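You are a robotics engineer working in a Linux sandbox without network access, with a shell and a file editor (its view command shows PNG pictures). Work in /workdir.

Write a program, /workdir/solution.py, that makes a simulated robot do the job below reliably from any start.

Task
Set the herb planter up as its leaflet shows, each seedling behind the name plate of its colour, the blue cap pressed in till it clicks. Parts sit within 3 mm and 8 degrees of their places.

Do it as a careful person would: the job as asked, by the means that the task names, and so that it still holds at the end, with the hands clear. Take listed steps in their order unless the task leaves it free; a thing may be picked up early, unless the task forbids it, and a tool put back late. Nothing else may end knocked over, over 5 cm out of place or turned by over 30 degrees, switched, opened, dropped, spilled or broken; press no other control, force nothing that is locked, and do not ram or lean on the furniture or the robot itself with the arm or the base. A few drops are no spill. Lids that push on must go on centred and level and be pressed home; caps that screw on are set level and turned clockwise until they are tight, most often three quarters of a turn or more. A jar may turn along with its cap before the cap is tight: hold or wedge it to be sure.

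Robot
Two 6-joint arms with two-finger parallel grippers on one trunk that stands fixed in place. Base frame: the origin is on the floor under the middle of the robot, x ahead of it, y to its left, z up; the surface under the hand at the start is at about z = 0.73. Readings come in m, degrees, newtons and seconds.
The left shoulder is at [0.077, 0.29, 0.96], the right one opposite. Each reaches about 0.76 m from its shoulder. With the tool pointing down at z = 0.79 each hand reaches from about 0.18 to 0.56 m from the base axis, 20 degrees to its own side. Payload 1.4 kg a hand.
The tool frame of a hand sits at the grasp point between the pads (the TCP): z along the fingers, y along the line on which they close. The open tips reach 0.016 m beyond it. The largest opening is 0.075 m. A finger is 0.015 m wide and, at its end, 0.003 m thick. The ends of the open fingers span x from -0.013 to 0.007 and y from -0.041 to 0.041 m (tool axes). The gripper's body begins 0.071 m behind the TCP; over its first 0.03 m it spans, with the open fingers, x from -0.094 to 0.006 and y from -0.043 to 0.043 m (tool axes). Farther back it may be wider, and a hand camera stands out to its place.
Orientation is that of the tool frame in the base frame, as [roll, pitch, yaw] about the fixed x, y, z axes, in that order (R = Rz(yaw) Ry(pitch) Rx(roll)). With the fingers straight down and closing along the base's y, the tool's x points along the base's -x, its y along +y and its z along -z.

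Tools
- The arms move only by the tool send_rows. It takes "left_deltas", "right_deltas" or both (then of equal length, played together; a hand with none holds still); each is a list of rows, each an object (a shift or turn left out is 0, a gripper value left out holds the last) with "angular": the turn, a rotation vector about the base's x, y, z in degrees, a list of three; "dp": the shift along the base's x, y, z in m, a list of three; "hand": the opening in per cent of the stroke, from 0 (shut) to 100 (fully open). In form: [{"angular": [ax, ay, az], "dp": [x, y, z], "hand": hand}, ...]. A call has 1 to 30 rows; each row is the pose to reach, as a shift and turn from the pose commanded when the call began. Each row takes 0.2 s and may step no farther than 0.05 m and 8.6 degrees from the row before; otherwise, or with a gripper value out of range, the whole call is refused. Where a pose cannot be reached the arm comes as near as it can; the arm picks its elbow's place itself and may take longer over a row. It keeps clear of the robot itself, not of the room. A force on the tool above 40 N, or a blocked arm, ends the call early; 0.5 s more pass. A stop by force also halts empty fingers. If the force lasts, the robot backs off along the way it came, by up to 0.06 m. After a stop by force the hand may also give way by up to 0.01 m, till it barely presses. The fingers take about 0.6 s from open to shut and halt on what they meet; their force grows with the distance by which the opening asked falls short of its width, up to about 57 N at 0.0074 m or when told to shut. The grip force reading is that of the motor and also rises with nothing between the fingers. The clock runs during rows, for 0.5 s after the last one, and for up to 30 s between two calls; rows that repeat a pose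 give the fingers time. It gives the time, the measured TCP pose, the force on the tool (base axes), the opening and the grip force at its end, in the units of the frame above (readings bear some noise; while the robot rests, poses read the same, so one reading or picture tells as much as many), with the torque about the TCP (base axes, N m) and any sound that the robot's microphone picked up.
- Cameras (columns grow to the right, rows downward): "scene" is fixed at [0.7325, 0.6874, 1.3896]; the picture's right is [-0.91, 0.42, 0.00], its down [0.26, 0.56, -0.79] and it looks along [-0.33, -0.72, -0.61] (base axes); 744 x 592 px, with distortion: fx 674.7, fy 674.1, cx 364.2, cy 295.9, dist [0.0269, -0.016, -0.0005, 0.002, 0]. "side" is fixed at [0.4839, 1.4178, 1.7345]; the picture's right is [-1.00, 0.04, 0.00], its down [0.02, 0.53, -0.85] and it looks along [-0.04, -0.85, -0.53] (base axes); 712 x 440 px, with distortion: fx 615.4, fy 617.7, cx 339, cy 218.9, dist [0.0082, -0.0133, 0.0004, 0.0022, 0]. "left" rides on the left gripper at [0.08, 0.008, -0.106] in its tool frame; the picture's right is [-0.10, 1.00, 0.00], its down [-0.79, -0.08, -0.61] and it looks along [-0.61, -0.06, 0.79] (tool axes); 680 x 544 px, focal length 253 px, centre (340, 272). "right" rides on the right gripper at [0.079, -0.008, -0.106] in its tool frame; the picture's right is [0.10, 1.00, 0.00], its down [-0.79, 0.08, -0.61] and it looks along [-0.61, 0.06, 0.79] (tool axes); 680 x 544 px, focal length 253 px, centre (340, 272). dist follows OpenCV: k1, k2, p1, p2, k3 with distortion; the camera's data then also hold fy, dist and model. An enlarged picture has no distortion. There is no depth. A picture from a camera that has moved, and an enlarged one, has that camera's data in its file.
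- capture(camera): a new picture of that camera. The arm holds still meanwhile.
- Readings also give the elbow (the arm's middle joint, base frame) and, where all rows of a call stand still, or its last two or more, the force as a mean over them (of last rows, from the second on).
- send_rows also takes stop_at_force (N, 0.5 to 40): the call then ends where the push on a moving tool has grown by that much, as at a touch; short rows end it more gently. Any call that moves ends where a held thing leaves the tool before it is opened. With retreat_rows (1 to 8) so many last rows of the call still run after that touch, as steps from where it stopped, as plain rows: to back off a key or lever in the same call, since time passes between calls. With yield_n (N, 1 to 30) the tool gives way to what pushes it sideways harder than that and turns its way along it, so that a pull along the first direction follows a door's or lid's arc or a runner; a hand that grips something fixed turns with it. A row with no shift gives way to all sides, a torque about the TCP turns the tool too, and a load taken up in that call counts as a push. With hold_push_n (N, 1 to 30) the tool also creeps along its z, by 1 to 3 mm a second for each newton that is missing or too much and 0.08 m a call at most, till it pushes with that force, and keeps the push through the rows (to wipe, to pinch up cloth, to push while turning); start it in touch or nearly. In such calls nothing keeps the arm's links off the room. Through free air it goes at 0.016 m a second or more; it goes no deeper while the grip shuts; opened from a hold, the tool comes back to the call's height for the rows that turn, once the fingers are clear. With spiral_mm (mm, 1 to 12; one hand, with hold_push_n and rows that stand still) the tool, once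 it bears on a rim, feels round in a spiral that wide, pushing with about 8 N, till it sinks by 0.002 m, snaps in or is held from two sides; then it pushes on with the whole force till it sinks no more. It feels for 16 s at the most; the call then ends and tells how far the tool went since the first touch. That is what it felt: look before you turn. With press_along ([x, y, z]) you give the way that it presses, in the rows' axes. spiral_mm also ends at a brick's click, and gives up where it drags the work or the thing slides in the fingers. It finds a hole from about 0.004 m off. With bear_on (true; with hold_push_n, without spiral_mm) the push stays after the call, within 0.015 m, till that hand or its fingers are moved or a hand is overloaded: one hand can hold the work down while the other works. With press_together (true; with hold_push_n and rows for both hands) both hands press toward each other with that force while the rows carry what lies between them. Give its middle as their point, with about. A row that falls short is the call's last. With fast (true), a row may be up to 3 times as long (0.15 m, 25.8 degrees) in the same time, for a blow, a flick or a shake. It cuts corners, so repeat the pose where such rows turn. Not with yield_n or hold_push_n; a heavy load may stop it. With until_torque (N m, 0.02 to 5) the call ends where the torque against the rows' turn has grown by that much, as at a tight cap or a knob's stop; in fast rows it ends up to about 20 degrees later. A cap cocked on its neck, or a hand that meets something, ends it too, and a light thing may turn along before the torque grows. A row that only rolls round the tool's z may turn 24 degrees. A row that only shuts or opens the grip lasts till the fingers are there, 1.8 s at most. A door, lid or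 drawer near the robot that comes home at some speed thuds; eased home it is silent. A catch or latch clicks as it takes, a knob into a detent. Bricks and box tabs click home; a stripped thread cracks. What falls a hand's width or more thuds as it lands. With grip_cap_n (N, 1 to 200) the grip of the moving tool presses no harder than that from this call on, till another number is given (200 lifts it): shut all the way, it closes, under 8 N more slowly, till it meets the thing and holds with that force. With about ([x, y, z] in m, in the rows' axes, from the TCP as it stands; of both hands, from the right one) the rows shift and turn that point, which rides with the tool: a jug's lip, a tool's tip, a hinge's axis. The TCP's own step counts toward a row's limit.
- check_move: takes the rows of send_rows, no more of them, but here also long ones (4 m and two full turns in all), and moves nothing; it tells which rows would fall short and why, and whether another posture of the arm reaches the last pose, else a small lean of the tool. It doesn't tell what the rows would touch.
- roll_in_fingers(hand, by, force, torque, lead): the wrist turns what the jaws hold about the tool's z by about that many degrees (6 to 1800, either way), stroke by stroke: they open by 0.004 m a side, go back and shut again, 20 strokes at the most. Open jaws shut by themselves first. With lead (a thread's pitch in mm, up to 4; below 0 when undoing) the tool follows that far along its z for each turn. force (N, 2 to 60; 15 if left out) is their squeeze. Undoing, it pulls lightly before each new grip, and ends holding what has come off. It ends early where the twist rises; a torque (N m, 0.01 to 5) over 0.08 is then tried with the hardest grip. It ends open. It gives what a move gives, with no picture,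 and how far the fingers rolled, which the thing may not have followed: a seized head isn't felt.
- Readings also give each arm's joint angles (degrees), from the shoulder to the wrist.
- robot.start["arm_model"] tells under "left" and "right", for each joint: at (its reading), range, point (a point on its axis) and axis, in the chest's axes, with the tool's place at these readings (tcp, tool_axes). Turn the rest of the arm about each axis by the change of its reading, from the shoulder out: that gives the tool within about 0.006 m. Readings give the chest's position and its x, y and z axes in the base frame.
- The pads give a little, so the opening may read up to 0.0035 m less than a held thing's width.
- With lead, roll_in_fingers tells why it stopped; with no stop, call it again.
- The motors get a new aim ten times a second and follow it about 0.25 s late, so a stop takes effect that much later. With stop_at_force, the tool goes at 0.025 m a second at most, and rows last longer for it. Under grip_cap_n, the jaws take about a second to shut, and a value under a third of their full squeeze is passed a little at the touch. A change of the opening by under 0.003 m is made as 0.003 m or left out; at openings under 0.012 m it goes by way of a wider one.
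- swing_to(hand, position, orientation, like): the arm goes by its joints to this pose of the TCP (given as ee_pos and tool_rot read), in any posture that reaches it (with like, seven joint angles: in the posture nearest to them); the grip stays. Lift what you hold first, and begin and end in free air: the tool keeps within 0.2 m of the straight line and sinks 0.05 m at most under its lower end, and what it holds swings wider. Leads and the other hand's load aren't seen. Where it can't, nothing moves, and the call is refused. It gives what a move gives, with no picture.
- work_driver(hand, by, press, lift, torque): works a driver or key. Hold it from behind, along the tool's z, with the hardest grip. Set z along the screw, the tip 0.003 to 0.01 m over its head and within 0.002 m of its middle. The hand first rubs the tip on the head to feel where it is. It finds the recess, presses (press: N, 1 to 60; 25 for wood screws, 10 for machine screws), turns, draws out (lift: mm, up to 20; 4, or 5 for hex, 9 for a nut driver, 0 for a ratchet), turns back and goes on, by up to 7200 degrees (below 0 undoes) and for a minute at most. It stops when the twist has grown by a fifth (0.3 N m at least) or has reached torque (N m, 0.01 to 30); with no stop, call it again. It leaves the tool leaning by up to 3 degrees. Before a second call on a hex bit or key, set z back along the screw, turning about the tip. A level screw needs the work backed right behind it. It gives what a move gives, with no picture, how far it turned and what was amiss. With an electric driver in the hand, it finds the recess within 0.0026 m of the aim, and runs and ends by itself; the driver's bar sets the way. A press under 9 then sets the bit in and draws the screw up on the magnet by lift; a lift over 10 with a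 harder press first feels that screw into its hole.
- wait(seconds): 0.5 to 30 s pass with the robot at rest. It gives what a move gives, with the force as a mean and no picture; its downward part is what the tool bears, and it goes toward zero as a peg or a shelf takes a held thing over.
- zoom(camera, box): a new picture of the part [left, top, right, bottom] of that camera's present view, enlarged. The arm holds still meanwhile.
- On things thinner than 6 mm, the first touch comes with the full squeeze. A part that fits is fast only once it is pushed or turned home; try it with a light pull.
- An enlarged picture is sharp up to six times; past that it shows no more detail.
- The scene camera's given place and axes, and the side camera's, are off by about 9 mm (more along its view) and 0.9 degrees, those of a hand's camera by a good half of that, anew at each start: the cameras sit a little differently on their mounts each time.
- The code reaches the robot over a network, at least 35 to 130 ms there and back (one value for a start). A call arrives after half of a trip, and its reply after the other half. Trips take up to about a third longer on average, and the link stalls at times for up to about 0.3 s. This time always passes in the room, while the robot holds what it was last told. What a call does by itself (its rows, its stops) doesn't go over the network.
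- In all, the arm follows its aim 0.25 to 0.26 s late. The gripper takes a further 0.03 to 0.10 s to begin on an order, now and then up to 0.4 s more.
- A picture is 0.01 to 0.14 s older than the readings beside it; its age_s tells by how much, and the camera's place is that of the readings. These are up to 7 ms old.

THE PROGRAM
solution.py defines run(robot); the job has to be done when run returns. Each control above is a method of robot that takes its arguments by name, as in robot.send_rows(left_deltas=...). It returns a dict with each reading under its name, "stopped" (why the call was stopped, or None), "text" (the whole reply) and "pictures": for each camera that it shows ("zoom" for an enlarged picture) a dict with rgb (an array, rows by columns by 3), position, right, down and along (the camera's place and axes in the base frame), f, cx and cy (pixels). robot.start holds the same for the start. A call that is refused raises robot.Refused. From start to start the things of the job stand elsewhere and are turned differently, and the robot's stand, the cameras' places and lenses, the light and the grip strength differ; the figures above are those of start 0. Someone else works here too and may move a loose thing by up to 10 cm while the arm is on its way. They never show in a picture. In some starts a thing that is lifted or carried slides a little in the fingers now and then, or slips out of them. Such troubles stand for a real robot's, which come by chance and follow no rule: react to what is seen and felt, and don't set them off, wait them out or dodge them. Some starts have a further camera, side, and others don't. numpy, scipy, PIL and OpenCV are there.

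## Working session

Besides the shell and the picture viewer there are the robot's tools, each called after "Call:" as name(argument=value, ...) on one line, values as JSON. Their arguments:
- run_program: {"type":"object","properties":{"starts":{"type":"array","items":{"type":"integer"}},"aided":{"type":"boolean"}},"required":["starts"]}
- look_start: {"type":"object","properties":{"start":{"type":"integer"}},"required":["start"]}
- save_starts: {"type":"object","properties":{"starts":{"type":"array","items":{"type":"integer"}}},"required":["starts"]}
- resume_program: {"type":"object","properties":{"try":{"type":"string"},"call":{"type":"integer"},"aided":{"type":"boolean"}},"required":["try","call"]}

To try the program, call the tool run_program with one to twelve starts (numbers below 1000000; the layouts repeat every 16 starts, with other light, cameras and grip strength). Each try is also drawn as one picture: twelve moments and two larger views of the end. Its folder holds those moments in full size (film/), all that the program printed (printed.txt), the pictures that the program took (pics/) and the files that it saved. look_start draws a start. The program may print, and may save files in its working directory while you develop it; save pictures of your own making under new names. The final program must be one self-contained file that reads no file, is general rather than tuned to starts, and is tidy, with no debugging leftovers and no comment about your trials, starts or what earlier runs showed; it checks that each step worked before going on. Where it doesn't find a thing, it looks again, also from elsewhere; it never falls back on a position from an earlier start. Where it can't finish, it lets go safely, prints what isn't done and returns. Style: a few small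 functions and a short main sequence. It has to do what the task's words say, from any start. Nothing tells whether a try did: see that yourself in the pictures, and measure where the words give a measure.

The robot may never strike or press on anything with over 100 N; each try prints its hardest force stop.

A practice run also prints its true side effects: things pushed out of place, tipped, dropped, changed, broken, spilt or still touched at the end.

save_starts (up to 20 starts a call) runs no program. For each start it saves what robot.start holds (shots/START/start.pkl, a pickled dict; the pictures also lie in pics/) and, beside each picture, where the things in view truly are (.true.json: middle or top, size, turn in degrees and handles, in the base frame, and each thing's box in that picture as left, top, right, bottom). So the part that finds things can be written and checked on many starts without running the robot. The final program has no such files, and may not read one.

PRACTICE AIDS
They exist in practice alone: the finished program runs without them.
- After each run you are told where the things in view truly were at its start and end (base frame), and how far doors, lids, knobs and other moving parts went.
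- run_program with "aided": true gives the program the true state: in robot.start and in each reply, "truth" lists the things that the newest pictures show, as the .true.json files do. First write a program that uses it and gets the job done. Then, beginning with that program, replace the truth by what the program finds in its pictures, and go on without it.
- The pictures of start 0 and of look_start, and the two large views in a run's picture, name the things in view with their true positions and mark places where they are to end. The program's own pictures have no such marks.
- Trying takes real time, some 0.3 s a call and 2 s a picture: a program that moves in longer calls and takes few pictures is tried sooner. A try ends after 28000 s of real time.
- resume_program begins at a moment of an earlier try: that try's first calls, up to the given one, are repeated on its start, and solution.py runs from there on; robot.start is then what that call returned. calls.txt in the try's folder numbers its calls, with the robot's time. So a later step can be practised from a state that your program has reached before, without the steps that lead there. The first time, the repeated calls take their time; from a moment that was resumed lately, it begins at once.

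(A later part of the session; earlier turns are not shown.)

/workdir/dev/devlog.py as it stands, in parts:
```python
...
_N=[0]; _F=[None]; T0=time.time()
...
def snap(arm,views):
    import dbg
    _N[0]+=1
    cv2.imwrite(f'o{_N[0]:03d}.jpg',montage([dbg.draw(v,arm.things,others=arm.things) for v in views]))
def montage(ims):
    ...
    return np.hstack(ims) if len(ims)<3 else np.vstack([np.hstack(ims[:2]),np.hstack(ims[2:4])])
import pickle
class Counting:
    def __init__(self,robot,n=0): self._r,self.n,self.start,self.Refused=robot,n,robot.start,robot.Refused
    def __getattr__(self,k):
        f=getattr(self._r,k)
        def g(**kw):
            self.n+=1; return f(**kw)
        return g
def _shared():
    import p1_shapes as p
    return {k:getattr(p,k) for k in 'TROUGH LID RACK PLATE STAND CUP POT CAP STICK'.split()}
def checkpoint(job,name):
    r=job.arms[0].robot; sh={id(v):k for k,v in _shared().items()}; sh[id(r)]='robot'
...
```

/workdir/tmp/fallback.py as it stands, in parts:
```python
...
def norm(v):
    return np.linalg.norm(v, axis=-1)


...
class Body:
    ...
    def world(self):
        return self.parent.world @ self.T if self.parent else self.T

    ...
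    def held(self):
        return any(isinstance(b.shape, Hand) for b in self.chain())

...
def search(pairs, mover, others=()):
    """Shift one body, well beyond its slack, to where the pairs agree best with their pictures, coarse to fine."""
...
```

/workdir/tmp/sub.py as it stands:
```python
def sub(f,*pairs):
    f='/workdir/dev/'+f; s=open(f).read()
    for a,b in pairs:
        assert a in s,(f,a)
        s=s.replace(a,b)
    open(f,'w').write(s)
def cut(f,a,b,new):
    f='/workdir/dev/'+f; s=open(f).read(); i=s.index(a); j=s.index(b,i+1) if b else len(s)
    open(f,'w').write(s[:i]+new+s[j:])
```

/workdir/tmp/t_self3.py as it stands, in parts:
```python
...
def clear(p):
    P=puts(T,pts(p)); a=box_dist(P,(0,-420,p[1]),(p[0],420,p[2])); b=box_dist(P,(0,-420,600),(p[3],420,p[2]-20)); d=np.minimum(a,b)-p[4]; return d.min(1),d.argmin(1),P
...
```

Call:
run_program(starts=[177,185,186,187,176,179])

```text
start 177: the program ran to its end; ended at 708 s after 759 calls; force stops 0; side effects: none; picture: runs/043_start177/film.png
truly, at the start (base frame, m): planter lid middle [0.686, 0.042, 0.738], turned 134.0 degrees; growing cup middle [0.226, 0.096, 0.752], turned -73.0 degrees; basil seedling middle [0.63, -0.11, 0.772], turned -76.0 degrees; basil name plate middle [0.4, -0.103, 0.754], turned -57.0 degrees; growing cup middle [0.303, 0.157, 0.752], turned -87.0 degrees; chives seedling middle [0.722, -0.089, 0.772], turned -65.0 degrees; chives name plate middle [0.319, 0.024, 0.754], turned -57.0 degrees; growing cup middle [0.461, 0.215, 0.752], turned -85.0 degrees; thyme seedling middle [0.57, -0.162, 0.772], turned -67.0 degrees; thyme name plate middle [0.36, -0.039, 0.754], turned -57.0 degrees; dipstick middle [0.497, -0.14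, 0.77], turned -22.0 degrees; filler cap middle [0.512, -0.232, 0.74], turned -10.0 degrees; lemon jar middle [0.212, 0.29, 0.753], turned -45.0 degrees; plum jar middle [0.152, 0.23, 0.753], turned -63.0 degrees; label rack middle [0.36, -0.039, 0.738], turned -57.0 degrees; fig jar middle [0.272, 0.35, 0.753], turned -27.0 degrees
truly, at the end (base frame, m): planter lid middle [0.495, 0.014, 0.793], turned -45.0 degrees; growing cup middle [0.431, 0.078, 0.787], turned -123.0 degrees; basil seedling middle [0.432, 0.078, 0.811], turned -64.0 degrees; basil name plate middle [0.392, 0.041, 0.756], turned -45.0 degrees; growing cup middle [0.476, 0.032, 0.787], turned -87.0 degrees; chives seedling middle [0.477, 0.032, 0.811], turned -53.0 degrees; chives name plate middle [0.437, -0.004, 0.756], turned -45.0 degrees; growing cup middle [0.519, -0.012, 0.787], turned -122.0 degrees; thyme seedling middle [0.52, -0.013, 0.811], turned -43.0 degrees; thyme name plate middle [0.483, -0.049, 0.756], turned -45.0 degrees; dipstick middle [0.578, -0.069, 0.783], turned -57.0 degrees; filler cap middle [0.556, -0.047, 0.804], turned 15.0 degrees; address label middle [0.332, 0.46, 0.805], turned -45.0 degrees; fig jar middle [0.272, 0.35, 0.753], turned -27.0 degrees; lemon jar middle [0.212, 0.29, 0.753], turned -45.0 degrees; label feeder middle [0.351, 0.478, 0.767], turned -45.0 degrees
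Looking again, as the cup 1 is not where it was.
The planter is set up.

start 185: the program ran to its end; ended at 652 s after 692 calls; force stops 0; side effects: none; picture: runs/043_start185/film.png
truly, at the start (base frame, m): planter lid middle [0.41, 0.261, 0.738], turned 147.0 degrees; growing cup middle [0.194, 0.147, 0.752], turned 62.0 degrees; basil seedling middle [0.618, 0.026, 0.772], turned -58.0 degrees; basil name plate middle [0.341, -0.053, 0.754], turned -57.0 degrees; growing cup middle [0.299, 0.171, 0.752], turned 60.0 degrees; chives seedling middle [0.636, -0.061, 0.772], turned 16.0 degrees; chives name plate middle [0.259, 0.072, 0.754], turned -57.0 degrees; growing cup middle [0.576, 0.119, 0.752], turned 78.0 degrees; thyme seedling middle [0.584, -0.152, 0.772], turned -33.0 degrees; thyme name plate middle [0.3, 0.01, 0.754], turned -57.0 degrees; dipstick middle [0.437, -0.14, 0.77], turned -71.0 degrees; filler cap middle [0.5, -0.203, 0.74], turned -25.0 degrees; planter trough middle [0.45, 0.04, 0.761], turned -45.0 degrees; label rack middle [0.3, 0.01, 0.738], turned -57.0 degrees; lemon jar middle [0.177, 0.325, 0.753], turned -45.0 degrees; fig jar middle [0.237, 0.385, 0.753], turned -27.0 degrees
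truly, at the end (base frame, m): planter lid middle [0.459, 0.05, 0.793], turned -45.0 degrees; growing cup middle [0.394, 0.115, 0.787], turned 13.0 degrees; basil seedling middle [0.396, 0.115, 0.811], turned -45.0 degrees; basil name plate middle [0.356, 0.076, 0.756], turned -45.0 degrees; growing cup middle [0.483, 0.024, 0.787], turned 60.0 degrees; chives seedling middle [0.44, 0.069, 0.811], turned 40.0 degrees; chives name plate middle [0.402, 0.031, 0.756], turned -45.0 degrees; growing cup middle [0.44, 0.068, 0.787], turned 56.0 degrees; thyme seedling middle [0.484, 0.024, 0.811], turned -16.0 degrees; thyme name plate middle [0.447, -0.014, 0.756], turned -45.0 degrees; dipstick middle [0.541, -0.034, 0.783], turned -59.0 degrees; filler cap middle [0.52, -0.012, 0.804], turned -5.0 degrees; address label middle [0.297, 0.495, 0.805], turned -45.0 degrees; fig jar middle [0.237, 0.385, 0.753], turned -27.0 degrees; lemon jar middle [0.177, 0.325, 0.753], turned -45.0 degrees; label feeder middle [0.315, 0.513, 0.767], turned -45.0 degrees
The planter is set up.

start 186: the program ran to its end; ended at 635 s after 663 calls; force stops 0; side effects: none; picture: runs/043_start186/film.png
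truly, at the start (base frame, m): planter lid middle [0.672, 0.112, 0.738], turned 135.0 degrees; growing cup middle [0.265, 0.153, 0.752], turned -84.0 degrees; basil seedling middle [0.702, -0.122, 0.772], turned 90.0 degrees; basil name plate middle [0.441, -0.088, 0.754], turned -62.0 degrees; growing cup middle [0.376, 0.159, 0.752], turned -45.0 degrees; chives seedling middle [0.718, -0.027, 0.772], turned -141.0 degrees; chives name plate middle [0.371, 0.044, 0.754], turned -62.0 degrees; growing cup middle [0.396, 0.291, 0.752], turned 10.0 degrees; thyme seedling middle [0.624, -0.107, 0.772], turned 152.0 degrees; thyme name plate middle [0.406, -0.022, 0.754], turned -62.0 degrees; dipstick middle [0.538, -0.114, 0.77], turned -75.0 degrees; filler cap middle [0.593, -0.222, 0.74], turned -19.0 degrees; plum jar middle [0.187, 0.265, 0.753], turned -63.0 degrees; label rack middle [0.406, -0.022, 0.738], turned -62.0 degrees; lemon jar middle [0.247, 0.325, 0.753], turned -45.0 degrees; cherry jar middle [0.127, 0.325, 0.753], turned -72.0 degrees
truly, at the end (base frame, m): planter lid middle [0.531, 0.05, 0.793], turned -45.0 degrees; growing cup middle [0.511, 0.069, 0.787], turned -60.0 degrees; basil seedling middle [0.467, 0.114, 0.811], turned 115.0 degrees; basil name plate middle [0.427, 0.076, 0.756], turned -45.0 degrees; growing cup middle [0.557, 0.024, 0.787], turned -69.0 degrees; chives seedling middle [0.512, 0.069, 0.811], turned -135.0 degrees; chives name plate middle [0.472, 0.031, 0.756], turned -45.0 degrees; growing cup middle [0.466, 0.114, 0.787], turned -39.0 degrees; thyme seedling middle [0.558, 0.024, 0.811], turned 165.0 degrees; thyme name plate middle [0.518, -0.013, 0.756], turned -45.0 degrees; dipstick middle [0.613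, -0.032, 0.783], turned -75.0 degrees; filler cap middle [0.592, -0.011, 0.804], turned 5.0 degrees; address label middle [0.368, 0.495, 0.805], turned -45.0 degrees; fig jar middle [0.308, 0.385, 0.753], turned -27.0 degrees; lemon jar middle [0.247, 0.325, 0.753], turned -45.0 degrees; lime jar middle [0.247, 0.445, 0.753], turned -36.0 degrees
The planter is set up.

start 187: the program ran to its end; ended at 696 s after 674 calls; force stops 0; side effects: none; picture: runs/043_start187/film.png
truly, at the start (base frame, m): planter lid middle [0.58, 0.218, 0.738], turned 149.0 degrees; growing cup middle [0.206, 0.146, 0.752], turned 152.0 degrees; basil seedling middle [0.633, -0.059, 0.772], turned 84.0 degrees; basil name plate middle [0.423, -0.07, 0.754], turned -61.0 degrees; growing cup middle [0.238, 0.258, 0.752], turned -168.0 degrees; chives seedling middle [0.713, -0.024, 0.772], turned -72.0 degrees; chives name plate middle [0.349, 0.061, 0.754], turned -61.0 degrees; growing cup middle [0.341, 0.271, 0.752], turned -46.0 degrees; thyme seedling middle [0.602, -0.116, 0.772], turned -37.0 degrees; thyme name plate middle [0.386, -0.004, 0.754], turned -61.0 degrees; dipstick middle [0.492, -0.112, 0.77], turned -50.0 degrees; filler cap middle [0.555, -0.161, 0.74], turned -23.0 degrees; label rack middle [0.386, -0.004, 0.738], turned -61.0 degrees; planter trough middle [0.485, 0.075, 0.761], turned -45.0 degrees; plum jar middle [0.152, 0.301, 0.753], turned -63.0 degrees; lemon jar middle [0.212, 0.361, 0.753], turned -45.0 degrees
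truly, at the end (base frame, m): planter lid middle [0.496, 0.085, 0.793], turned -45.0 degrees; growing cup middle [0.477, 0.105, 0.787], turned 70.0 degrees; basil seedling middle [0.431, 0.151, 0.811], turned 108.0 degrees; basil name plate middle [0.392, 0.112, 0.756], turned -45.0 degrees; growing cup middle [0.521, 0.06, 0.787], turned -72.0 degrees; chives seedling middle [0.478, 0.106, 0.811], turned -53.0 degrees; chives name plate middle [0.437, 0.067, 0.756], turned -45.0 degrees; growing cup middle [0.431, 0.15, 0.787], turned -93.0 degrees; thyme seedling middle [0.521, 0.061, 0.811], turned -21.0 degrees; thyme name plate middle [0.482, 0.021, 0.756], turned -45.0 degrees; dipstick middle [0.578, 0.003, 0.783], turned -38.0 degrees; filler cap middle [0.556, 0.025, 0.804], turned -6.0 degrees; fig jar middle [0.272, 0.421, 0.753], turned -27.0 degrees; lemon jar middle [0.212, 0.361, 0.753], turned -45.0 degrees; address label middle [0.332, 0.53, 0.805], turned -45.0 degrees; plum jar middle [0.152, 0.301, 0.753], turned -63.0 degrees
Looking again, as the cap is not where it was.
The planter is set up.

start 176: the program ran to its end; ended at 637 s after 587 calls; force stops 0; side effects: none; picture: runs/043_start176/film.png
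truly, at the start (base frame, m): planter lid middle [0.541, -0.115, 0.738], turned 41.0 degrees; growing cup middle [0.648, 0.197, 0.752], turned 88.0 degrees; basil seedling middle [0.34, -0.168, 0.772], turned 163.0 degrees; basil name plate middle [0.321, 0.049, 0.754], turned -138.0 degrees; growing cup middle [0.548, 0.158, 0.752], turned -19.0 degrees; chives seedling middle [0.415, -0.271, 0.772], turned -166.0 degrees; chives name plate middle [0.432, 0.15, 0.754], turned -138.0 degrees; growing cup middle [0.712, 0.023, 0.752], turned 175.0 degrees; thyme seedling middle [0.284, -0.136, 0.772], turned -150.0 degrees; thyme name plate middle [0.376, 0.1, 0.754], turned -138.0 degrees; dipstick middle [0.282, -0.018, 0.77], turned -126.0 degrees; filler cap middle [0.217, -0.115, 0.74], turned 85.0 degrees; label rack middle [0.376, 0.1, 0.738], turned -138.0 degrees; dipstick block middle [0.282, -0.018, 0.744], turned -126.0 degrees; planter trough middle [0.464, -0.026, 0.761], turned -135.0 degrees; wooden tray middle [0.17, -0.339, 0.747], turned -135.0 degrees
truly, at the end (base frame, m): planter lid middle [0.474, -0.036, 0.793], turned -135.0 degrees; growing cup middle [0.449, -0.061, 0.787], turned 89.0 degrees; basil seedling middle [0.539, 0.031, 0.811], turned -160.0 degrees; basil name plate middle [0.501, 0.067, 0.756], turned -135.0 degrees; growing cup middle [0.493, -0.015, 0.787], turned -43.0 degrees; chives seedling middle [0.494, -0.015, 0.811], turned -129.0 degrees; chives name plate middle [0.455, 0.022, 0.756], turned -135.0 degrees; growing cup middle [0.538, 0.031, 0.787], turned -175.0 degrees; thyme seedling middle [0.45, -0.06, 0.811], turned -162.0 degrees; thyme name plate middle [0.41, -0.023, 0.756], turned -135.0 degrees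; dipstick middle [0.393, -0.118, 0.783], turned -135.0 degrees; filler cap middle [0.413, -0.097, 0.804], turned 98.0 degrees; wooden tray middle [0.17, -0.339, 0.747], turned -135.0 degrees; label rack middle [0.379, 0.097, 0.738], turned -138.0 degrees; dipstick block middle [0.285, -0.014, 0.744], turned -126.0 degrees; planter trough middle [0.464, -0.026, 0.761], turned -135.0 degrees
The planter is set up.

start 179: the program ran to its end; ended at 615 s after 663 calls; force stops 0; side effects: none; picture: runs/043_start179/film.png
truly, at the start (base frame, m): planter lid middle [0.583, 0.15, 0.738], turned -46.0 degrees; growing cup middle [0.295, 0.153, 0.752], turned -88.0 degrees; basil seedling middle [0.712, -0.113, 0.772], turned -75.0 degrees; basil name plate middle [0.467, -0.102, 0.754], turned -45.0 degrees; growing cup middle [0.413, 0.315, 0.752], turned -113.0 degrees; chives seedling middle [0.753, -0.066, 0.772], turned -87.0 degrees; chives name plate middle [0.361, 0.003, 0.754], turned -45.0 degrees; growing cup middle [0.739, 0.132, 0.752], turned 137.0 degrees; thyme seedling middle [0.609, -0.131, 0.772], turned -30.0 degrees; thyme name plate middle [0.414, -0.05, 0.754], turned -45.0 degrees; dipstick middle [0.521, -0.165, 0.77], turned -30.0 degrees; filler cap middle [0.52, -0.082, 0.74], turned -34.0 degrees; lemon jar middle [0.247, 0.325, 0.753], turned -45.0 degrees; plum jar middle [0.187, 0.265, 0.753], turned -63.0 degrees; fig jar middle [0.308, 0.385, 0.753], turned -27.0 degrees; planter trough middle [0.52, 0.04, 0.761], turned -45.0 degrees
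truly, at the end (base frame, m): planter lid middle [0.531, 0.05, 0.793], turned -45.0 degrees; growing cup middle [0.557, 0.024, 0.787], turned -76.0 degrees; basil seedling middle [0.468, 0.114, 0.811], turned -39.0 degrees; basil name plate middle [0.427, 0.076, 0.756], turned -45.0 degrees; growing cup middle [0.467, 0.115, 0.787], turned -161.0 degrees; chives seedling middle [0.513, 0.068, 0.811], turned -69.0 degrees; chives name plate middle [0.472, 0.031, 0.756], turned -45.0 degrees; growing cup middle [0.512, 0.069, 0.787], turned 123.0 degrees; thyme seedling middle [0.558, 0.024, 0.811], turned -6.0 degrees; thyme name plate middle [0.518, -0.015, 0.756], turned -45.0 degrees; dipstick middle [0.613, -0.033, 0.783], turned -18.0 degrees; filler cap middle [0.592, -0.011, 0.804], turned -27.0 degrees; address label middle [0.368, 0.495, 0.805], turned -45.0 degrees; fig jar middle [0.308, 0.385, 0.753], turned -27.0 degrees; lemon jar middle [0.247, 0.325, 0.753], turned -45.0 degrees; lime jar middle [0.247, 0.445, 0.753], turned -36.0 degrees
The planter is set up.
```

```bash
cd /workdir; ls runs/043_start179 | grep -v '^o[0-9]\|^cp'; for r in runs/043_*; do grep -h "\] end" $r/log.txt | sed 's/.*lid/lid/' ; done; grep -h TROUBLE runs/043_*/log.txt
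```

```text
calls.txt
film
film.png
log.txt
pics
printed.txt
solution.py
lid [-0.  -0.3 -0.2 -0.1  0.1  0.3] cap [-0.2  0.1  0.2  0.4 -0.  -0. ] dipstick [ 0.7  1.6  0.2  0.9 -0.3  0. ] cup 1 [ 0.3  1.2 -0.   0.3  0.  -0. ] cup 2 [-0.7  0.5  0.   0.3  0.4 -0. ] cup 3 [-0.2  0.3  0.1  0.1  0.4 -0. ] basil seedling [-0.   0.   0.7 -0.   0.4 -0. ] chives seedling [ 1.2 -0.5  2.8 -0.3 -1.3  0. ] thyme seedling [ 1.1  1.   3.2  0.6 -0.1  0. ]
lid [ 0.9 -0.3 -0.1 -0.2 -0.  -0.4] cap [-0.  -0.4  0.2 -0.3  0.2  0. ] dipstick [ 1.  -0.5  0.3 -0.8 -0.3  0. ] cup 1 [ 1.1 -1.2 -0.  -0.2 -0.1 -0. ] cup 2 [-0.1 -1.4  0.  -0.2  0.  -0. ] cup 3 [-0.9 -0.9  0.1  0.1 -0.2 -0. ] basil seedling [ 1.5 -1.6  1.6 -2.2 -0.4 -0. ] chives seedling [-0.4 -1.6  0.8 -0.5  1.   0. ] thyme seedling [-0.8 -1.   0.4  0.   1.3 -0. ]
lid [ 0.3  0.  -0.2 -0.2  0.1 -0.1] cap [ 0.1 -0.3  0.  -0.2 -0.2  0. ] dipstick [ 0.2 -2.   0.2 -1.   0.   0. ] cup 1 [ 0.7 -0.1  0.2 -0.3  0.1  0. ] cup 2 [ 0.4 -1.   0.3 -0.2  0.1 -0. ] cup 3 [-0.1 -1.5  0.5 -0.3  0.1 -0. ] basil seedling [ 0.3 -1.2  0.6  0.  -0.1 -0. ] chives seedling [ 0.8 -0.7  0.7  0.3 -0.3 -0. ] thyme seedling [-0.3 -1.1  2.3 -1.5  1.7 -0. ]
lid [-0.1 -0.1 -0.3 -0.   0.  -0.2] cap [ 0.  -0.3  0.1 -0.4  0.2 -0. ] dipstick [-0.  -1.9  0.2 -0.7  0.  -0. ] cup 1 [-0.4 -0.1  0.  -0.4 -0.2  0. ] cup 2 [ 0.2 -1.3 -0.  -0.4  0.3 -0. ] cup 3 [-1.4  0.2  0.  -0.2  0.2 -0. ] basil seedling [ 1.7 -1.6  2.1 -1.9 -1.   0. ] chives seedling [ 2.6 -0.4  0.9 -0.3 -1.9 -0. ] thyme seedling [ 0.4 -1.9  2.1 -2.8 -0.1 -0. ]
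lid [ 0.2  0.2 -0.3 -0.3  0.  -0. ] cap [-0.  -0.3  0.1 -0.5  0.4 -0. ] dipstick [ 0.1 -1.8  0.2 -0.9  0.3 -0. ] cup 1 [ 0.3 -0.6  0.2 -0.1  0.1  0. ] cup 2 [-0.5 -0.5  0.2 -0.1  0.1 -0. ] cup 3 [ 1.1 -0.8  0.3 -0.2 -0.4  0. ] basil seedling [ 0.7 -0.7  0.7 -0.1  0.1  0. ] chives seedling [ 1.2 -0.5  0.7 -0.1 -0.   0. ] thyme seedling [ 1.8 -1.2  1.9 -2.2 -1.  -0. ]
lid [-0.   0.4 -0.2 -0.2  0.  -0.1] cap [-0.2 -0.2  0.3 -0.   0.2 -0. ] dipstick [ 0.  -1.1  0.3 -0.4  0.4 -0. ] cup 1 [ 0.4 -0.3  0.1 -0.1 -0.   0. ] cup 2 [ 0.1  0.9  0.2  0.1  0.1 -0. ] cup 3 [-0.7  0.1  0.4 -0.3  0.3 -0. ] basil seedling [ 0.6 -0.1  0.6 -0.4  0.3 -0. ] chives seedling [ 0.9  0.1  0.7 -0.1  0.3 -0. ] thyme seedling [ 0.7 -0.5  2.2 -1.5 -0.2  0. ]
[55 562s] TROUBLE the cup 1 is not where it was
[33 386s] TROUBLE the cap is not where it was
```

```bash
cd /workdir; grep -A70 -m1 "\] cup" runs/043_start179/log.txt | cut -c1-190; head -c 700 shots/0/pics/000_scene.true.json
```

```text
[48 454s] cup 3 left final width 51.40 depth 9 [-26.6 236.1 -13.3 154.   14.3  29.2] [-28.  523.3  21.8 151.5   8.   17. ]
[48 456s] moving [ 0.9 -0.6  0.2 -0.1 -0.2  0. ]
[49 460s] pick 2 0.95 [-1.5  2.7 52.2  0.1 -0.4  0.3] [ 1.2 -7.9 -0.  -1.2  2.2  1.3]
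[49 462s] moving [ 0.8  0.1  0.  -0.  -0.1  0.1]
[50 464s] pick 2 0.98 [ 1.   0.5  1.2 -0.1 -0.1 -0. ] [ 1.3 -7.8  0.4 -1.2  2.3  1.3]
[50 467s] held 49.10 0.93 [-0.1  1.2  0.  -0.2 -0.1 -0.1]
[51 479s] hover [-0.6 -4.  16.1  0.1  0.2  0. ] 1.01 [96. 90. 75. 81. 80.] [ 0.2  1.3 -0.5 -0.1 -0.2 -0.2]
[52 488s] hover [-2.3  3.3 -1.1  0.6  0.9  0.1] 1.05 [98. 94. 74. 88. 85.] [ 0.2  1.5 -0.4 -0.1 -0.3 -0.3]
[53 496s] hover [-2.1  1.9 -4.6  0.3  0.4  0.1] 1.04 [93. 95. 65. 87. 81.] [ 0.3  1.6 -0.4  0.  -0.3 -0.4]
[53 499s] moving [ 0.3 -0.3  0.5  0.  -0.2  0.3]
[54 505s] hover [-0.4 -0.3  2.1  0.1  0.1 -0. ] 1.03 [97. 92. 74. 82. 85.] [ 0.2  1.8 -0.4  0.1 -0.2 -0.5]
[54 510s] lower 5.00 [ 0.7 -0.7 -1.3  0.1  0.1 -0. ]
[54 512s] moving [-0.4  0.2  0.5  0.1  0.1  0.1]
[54 513s] moving [-0.1  0.5  0.3 -0.1 -0.1  0. ]
[55 518s] placed [97. 89. 84. 85. 87.] [-0.  -0.7  0.1 -0.1 -0.2  0. ]
[55 518s] --- call 442 cup 1
[55 518s] cup 1 left final width 51.40 depth 9 [  1.9 371.   -7.8 170.6  -1.6   1.6] [-25.8 461.9  27.5 171.6   1.9  21.7]
[55 521s] moving [ 0.5  0.5 -0.2  0.  -0.2  0.4]
[56 524s] pick 2 0.84 [ 1.6  3.7 52.1 -1.2 -0.2  0.5] [ 1.7 -3.2  0.6 -1.3  3.1  1.5]
[56 527s] moving [-0.3  0.1 -0.5  0.2  0.1  0.3]
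[57 529s] pick 2 0.91 [ 0.3  0.6 -0.8  0.1 -0.1  0.1] [ 1.8 -3.8  1.  -1.4  3.2  1.5]
[57 532s] held 48.90 0.82 [-0.3  0.  -0.2 -0.5 -0.  -0. ]
[57 537s] moving [ 0.4  0.3 -0.1  0.1 -0.   0. ]
[58 543s] hover [-3.3 -5.1 19.   1.1  0.8  0.1] 1.05 [92. 76. 92. 90. 82.] [-0.4 -0.  -0.3 -0.8  0.2  0. ]
[58 546s] moving [ 0.2 -0.5  0.2 -0.1 -0.1  0.2]
[59 551s] hover [-0.5  1.5 -1.5 -0.2  0.2  0.1] 1.05 [96. 85. 80. 80. 86.] [-0.4  0.  -0.4 -0.6  0.3 -0. ]
[59 553s] lower 8.00 [ 0.3 -0.5  1.6  0.2 -0.1  0.1]
[59 556s] moving [-0.4  0.2  0.2  0.   0.1  0.1]
[60 560s] placed [105.  90.  78.  79.  88.] [ 0.6  0.8  0.1  0.2 -0.   0. ]
[60 560s] --- call 482 cup 2
[60 562s] cup 2 left final width 51.40 depth 6 [-14.5 580.9 -53.9 123.2  -0.7  -0.2] [-26.8 385.6 -18.6 123.3   1.6   1.2]
[60 565s] moving [ 1.4 -0.1  0.7 -0.1 -0.3  0.3]
[61 567s] pick 2 0.91 [ 2.5 -0.4 54.4  0.2  0.7 -1. ] [ 1.  -1.3  3.1 -0.5  2.8  1.3]
[61 568s] moving [ 0.3 -0.1  0.2 -0.  -0.2  0.1]
[62 570s] pick 2 0.94 [-0.9  0.7 -2.2 -0.   0.   0.1] [ 1.  -1.6  2.2 -0.8  2.7  1.1]
[62 572s] moving [ 0.  -0.1 -0.5 -0.1  0.   0.1]
[63 574s] pick 2 0.91 [ 0.2 -0.1 -0.  -0.  -0.   0. ] [ 0.9 -1.3  2.2 -0.7  2.6  1.1]
[63 579s] held 49.90 0.61 [-0.1  0.6  0.   0.4 -0.1 -0.7]
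[63 584s] moving [ 0.3 -0.1  0.3 -0.1 -0.1  0.1]
[63 586s] refind cup 2 0.82 0.93 [-1.2 -0.5  2.   0.6 -0.2  0.5]
[63 589s] refind cup 2 0.60 0.63 [ 0.   0.  -0.2  0.4  0.4  0.2]
[64 590s] hover [-7.5  1.9 16.8  1.   1.1 -1.3] 1.05 [95. 88. 84. 91. 89.] [-2.2 -0.3  1.1  0.7  0.3  0.5]
[65 600s] hover [ 1.9 -0.3  3.7 -0.1 -0.5 -0.1] 1.03 [94. 88. 85. 94. 85.] [-2.1 -0.2  0.8  0.8  0.2  0.3]
[65 604s] moving [ 0.2 -0.1  0.3 -0.  -0.1  0.1]
[66 609s] hover [-0.4  0.8  0.2 -0.1  0.   0. ] 1.04 [97. 87. 83. 92. 85.] [-1.9 -0.1  0.6  0.8  0.2  0.3]
[66 612s] lower 3.00 [ 0.1 -0.1 -0.2 -0.   0.1  0. ]
[66 620s] refind cup 2 0.72 0.69 [-0.1 -0.4  0.1 -0.  -0.   0. ]
[67 620s] placed [81. 84. 83. 89. 78.] [-0.9  0.7  0.   0.6  1.5 -0. ]
[67 620s] --- call 533 thyme seedling
[67 621s] thyme seedling right final width 32 depth 9 [ 17.4 516.4 -17.4 146.2   1.9   5.2] [ 32.2 536.5  21.8 146.1  -3.7  -2.1]
[67 625s] moving [-0.1  0.5 -0.3 -0.1 -0.   0.1]
[68 628s] pick 2 0.96 [ 2.4  6.1 45.9 -0.2  0.2 -0.4] [ 1.2 -4.9 -1.2 -1.4  2.6  0.4]
[69 631s] pick 2 1.01 [ 1.3 -1.4 -1.4 -0.5 -0.2 -0.6] [ 1.3 -4.3 -1.1 -1.2  2.9  0.4]
[69 634s] held 31.50 1.06 [-0.5 -1.5 -0.2 -0.  -0.1  0.9]
[69 639s] moving [-0.7 -0.3 -0.7  0.   0.1  0. ]
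[69 642s] moving [ 0.9  1.   0.4  0.2 -0.2  0.4]
[69 647s] refind thyme seedling 0.59 0.62 [-0.2 -0.   0.3 -1.   0.2 -1.5]
[70 648s] hover [-1.   1.4 18.9 -0.3  0.5  0.5] 0.91 [ 91.  96. 103. 106.  91.] [-0.7 -1.3  1.4  0.1 -0.1  0.8]
[71 656s] hover [ 0.2 -0.4  0.5 -0.9  0.2 -0.1] 0.92 [ 88.  88. 105. 106. 101.] [-1.  -1.1  1.9  0.3  0.1  0.6]
[71 659s] lower 6.00 [ 1.3 -0.3  0.4  0.2 -0.1  0.1]
[71 666s] refind thyme seedling 0.61 0.90 [-1.2  0.9 -0.3  0.4  0.6  0.8]
[72 666s] placed [83. 70. 75. 83. 89.] [-0.7 -0.5  2.1 -0.2  2.3  0. ]
[72 666s] --- call 574 basil seedling
[72 667s] basil seedling right final width 32 depth 9 [ 15.5 571.1 -37.  129.8   0.9   3.1] [ 43.8 477.    3.1 130.1  -5.1  -1.7]
[72 669s] moving [ 0.5  0.2  0.4  0.  -0.1 -0. ]
[73 671s] pick 2 1.01 [-3.7 -3.2 51.1  0.4 -0.7 -0.8] [ 1.4 -6.9 -3.3 -1.8  3.1  0.4]
[74 675s] pick 2 1.05 [ 1.   1.1  0.2 -0.4  0.1  0.3] [ 1.4 -5.8 -1.9 -1.7  3.2  0.2]
[74 678s] held 31.50 0.76 [-0.1  0.3  0.1 -0.3 -0.1  0.3]
[74 686s] moving [ 0.5  0.5  0.3  0.2 -0.2  0.2]
[74 688s] refind basil seedling 1.01 1.02 [-0.6  0.   0.9 -0.7  1.4 -0.7]
[74 691s] refind cup 1 0.88 0.92 [ 0.4 -0.3 -0.  -0.2 -0.3  0.4]
{"time_s": 0.0, "things": [{"name": "planter lid", "centre": [0.541, -0.115, 0.738], "size": [0.27, 0.058, 0.016], "yaw": 41.0, "tilt": 0, "foot_top_z": [0.73, 0.746], "box": [181, 253, 308, 366]}, {"name": "growing cup", "centre": [0.648, 0.197, 0.752], "size": [0.051, 0.051, 0.044], "yaw": 88.0, "tilt": 0, "foot_top_z": [0.73, 0.774], "box": [215, 444, 261, 498]}, {"name": "basil seedling", "centre": [0.34, -0.168, 0.772], "size": [0.032, 0.032, 0.085], "yaw": 163.0, "tilt": 0, "foot_top_z": [0.73, 0.815], "box": [345, 216, 366, 266]}, {"name": "basil name plate", "centre": [0.321, 0.049, 0.754], "size": [0.044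, 0.004, 0.036], "yaw": -138.0, "tilt": 0, "foot_top_z": [0.736, 0.772], "box": 
```

```bash
cd /workdir; cat > tmp/bias.py <<'E'
import sys,glob,re,numpy as np
np.set_printoptions(suppress=True,precision=2,linewidth=200)
out={}
for f in sorted(sum([glob.glob(f'/workdir/runs/{r}_*/log.txt') for r in sys.argv[1:]],[])):
    cur=None
    for l in open(f):
        m=re.search(r'\] (cup \d|\w+ seedling) (left|right) final.*\[([^\]]*)\]$',l)
        if m: cur=(('cup' if 'cup' in m[1] else 'pot'),m[2]); st=np.array(m[3].split(),float)
        elif re.search(r'\] --- call',l): cur=None
        m=re.search(r'\] lower (\S+) \[([^\]]*)\]',l)
        if m and cur:
            d=np.array(m[2].split(),float); b=np.radians(st[0]); out.setdefault(cur,[]).append([d[0],d[1],d[0]*np.cos(b)+d[1]*np.sin(b),-d[0]*np.sin(b)+d[1]*np.cos(b),d[2],float(m[1])])
for k,v in out.items(): print(k,len(v),np.mean(v,0),np.std(v,0))
E
python3 tmp/bias.py 036 043 033 028
```

```text
('cup', 'left') 60 [ 0.14 -0.03  0.13  0.06  0.21  6.73] [0.7  0.72 0.79 0.63 1.03 1.96]
('pot', 'left') 8 [0.23 0.18 0.1  0.27 0.4  5.38] [0.42 0.64 0.45 0.62 1.15 1.65]
('pot', 'right') 51 [ 0.29  0.07  0.27 -0.11  0.31  5.24] [0.79 0.59 0.8  0.58 1.05 1.92]
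('cup', 'right') 5 [ 0.04 -0.02  0.02 -0.04  0.92  7.8 ] [0.5  0.94 0.59 0.88 0.82 1.72]
```

```bash
cd /workdir/tmp; cat > e.py <<'E'
from sub import *
sub('devlog.py',
('''            self.n+=1; return f(**kw)
''','''            self.n+=1; r=f(**kw)
            if r.get('truth'): _TRUTH.append(r['truth'])
            return r
'''),
('''import pickle
''','''import pickle
_TRUTH=[]
def versus(arm):
    T=[t for l in _TRUTH[-6:] for t in (l if isinstance(l,list) else l.get('things',[]))][::-1]; out={}
    for b in arm.things:
        c=b.world[:3,3]+b.world[:3,:3]@((b.shape.lo+b.shape.hi)/2); key=b.name.split()[0] if 'cup' in b.name else b.name.replace(' plate',' name plate')
        m=[t for t in T if key in t['name'] and np.linalg.norm(np.array(t['centre'])*1000-c)<20]
        if m: out[b.name]=(c,np.array(m[0]['centre'])*1000,m[0].get('tilt'))
    if out:
        with open('versus.pkl','ab') as f: pickle.dump((_N[0],arm.name,getattr(arm,'held',None) and arm.held.name,arm.mover.world,out),f)
    _TRUTH.clear()
'''),
('''    _N[0]+=1
''','''    _N[0]+=1; versus(arm)
'''))
E
python3 e.py; cat p6_lasso.py | grep -n "def \|^class " ; sed -n '/def drag/,/^def \|^# ---/p' p6_lasso.py; sed -n '/def rake/,/def carry/p' p6_lasso.py
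```

```text
13:def facing(T, part, hint):
20:def misfit(part, T):
25:def confirm(views, body, things, trouble):
30:def grasp(arm, part, grip, G, bodies):
58:def holding(arm, T):
63:def hover(arm, target, holder, bodies, within):
78:def press(arm, force, rows=6, **options):
85:def leaning(end, inset, height, tilt):
91:def slot_in(arm, goal, holder, bodies):
93:    def corner(end):
96:    def tool(end, *way, across=0):
122:def feel_in(arm, goal, holder, bodies):
137:def lower(arm, goal):
152:def let_go(arm, T, holder):
161:def drag(arm, pot, seat, pull, bodies):
176:def put_back(arm, bodies):
184:def place(arm, T, holder, bodies, final):
214:class Job:
215:    def __init__(self, robot):
226:    def bodies(self, arm=None):
229:    def park(self, arm, lookout=LOOKOUTS[0]):
235:    def survey(self):
246:    def leaflet(self):
252:    def steps(self):
261:    def seated(self, part, holder, seat):
267:    def free_spots(self, reach, *gone):
275:    def rests(self, part):
286:    def pick_cost(self, part, T):
293:    def in_reach(self, pot):
296:    def noose(self, pot):
298:        def costs_at(*poses):
316:    def take_up(self, part, holder, seat, onward=0):
330:    def need(self, *bodies):
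335:    def carry(self, part, holder, seat):
343:    def rake(self, pot):
360:    def recover(self):
369:    def persist(self, act, done, *args):
386:    def finish(self):
400:def run(robot):
403:def main(job):  #dbg
def drag(arm, pot, seat, pull, bodies):
    """Lower a hole of the held lid over a seedling, draw it along the table and lift the lid off it again."""
    hover(arm, lambda: raised(pot.world @ seat, POT.plant + 2), pot, bodies, 2)
    arm.move(holding(arm, pot.world @ seat), 10)
    arm.look(pot, pot.world[:3, 3], helped=True)
    log("noose", misfit(arm.held, pot.world @ seat))  #dbg
    if np.abs(misfit(arm.held, pot.world @ seat)).max() < 9:
        arm.move(holding(arm, pose(pull + 6 * pull / norm(pull)) @ pot.world @ seat), 10)
        pot.T, pot.slack = pose(pull) @ pot.T, table_slack(POT, 5)
        arm.move(holding(arm, pot.world @ seat), 10)
    arm.move(raised(arm.hand.T, POT.plant + 10), 10)
    confirm(arm.look(pot, pot.world[:3, 3], helped=True), pot, arm.things, "is not where it was drawn to")
    log("drawn", pot.T[:3, 3])  #dbg


def put_back(arm, bodies):
    def rake(self, pot):
        """Draw a far seedling nearer with the lid, and lay the lid on the trough."""
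        lid = self.kit["lid"]
        self.need(pot, lid, self.kit["trough"])
        if not lid.held:
            seat, self.pull, costs = self.noose(pot)
            self.take_up(lid, pot, seat, costs)
        arm, T, on, _ = self.plan
        if on is pot:
            rests, arm.meant = self.rests(lid), pot.world @ T
            costs = pose_costs(np.array([holding(arm, rest) for rest, _ in rests]), arm, arm.gap + 12, self.bodies(arm))
            rest, on = rests[costs.argmin()]
            self.plan = arm, inv(on.world) @ rest, on, False
            drag(arm, pot, T, self.pull, self.bodies(arm))
        arm, T, on, _ = self.plan
        place(arm, on.world @ T, on, self.bodies(arm), False)

    def recover(self):
        """Get the hands clear and look at everything anew."""
        for arm in self.arms:
            if not arm.held and arm.gap < 70:
                arm.fingers(arm.gap + 12)
            if arm.hand.T[2, 3] < TABLE + 150:
                arm.move(raised(arm.hand.T, 40))
        self.survey()

    def persist(self, act, done, *args):
        """Act until the thing is done, looking again where something goes wrong. Returns whether it is done."""
        for _ in range(9):
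            try:
                if self.troubled:
                    self.recover()
                self.troubled = False
                checkpoint(self, args[0].name)  #dbg
                if done(*args) and not any(arm.held for arm in self.arms):
                    return True
                act(*args)
            except Trouble as trouble:
                log("TROUBLE", trouble)  #dbg
                print(f"Looking again, as {trouble}.")
                self.troubled = True
        return done(*args)

    def finish(self):
        """Put back what a hand still holds, get the hands clear and tell how things stand."""
        try:
            for arm in self.arms:
                if arm.held:
                    put_back(arm, self.bodies(arm))
            self.survey()
        except Trouble as trouble:
            print(f"No last look, as {trouble}.")
        log("end", *[f"{part.name} {misfit(part, holder.world @ seat)}" for part, holder, seat in self.steps() if part in self.things and holder in self.things])  #dbg
        undone = [part.name for part, holder, seat in self.steps() if not self.seated(part, holder, seat)]
        print("Not seen in place: " + ", ".join(undone) + "." if undone else "The planter is set up.")


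def run(robot):
    job = Job(robot)
    main(job)  #dbg
def main(job):  #dbg
    for part, holder, seat in job.steps():
        for herb in HERBS if part.shape is LID else ():
            job.persist(job.rake, job.in_reach, job.kit[f"{herb} seedling"])
        if not job.persist(job.carry, job.seated, part, holder, seat):
            break
    job.finish()
```

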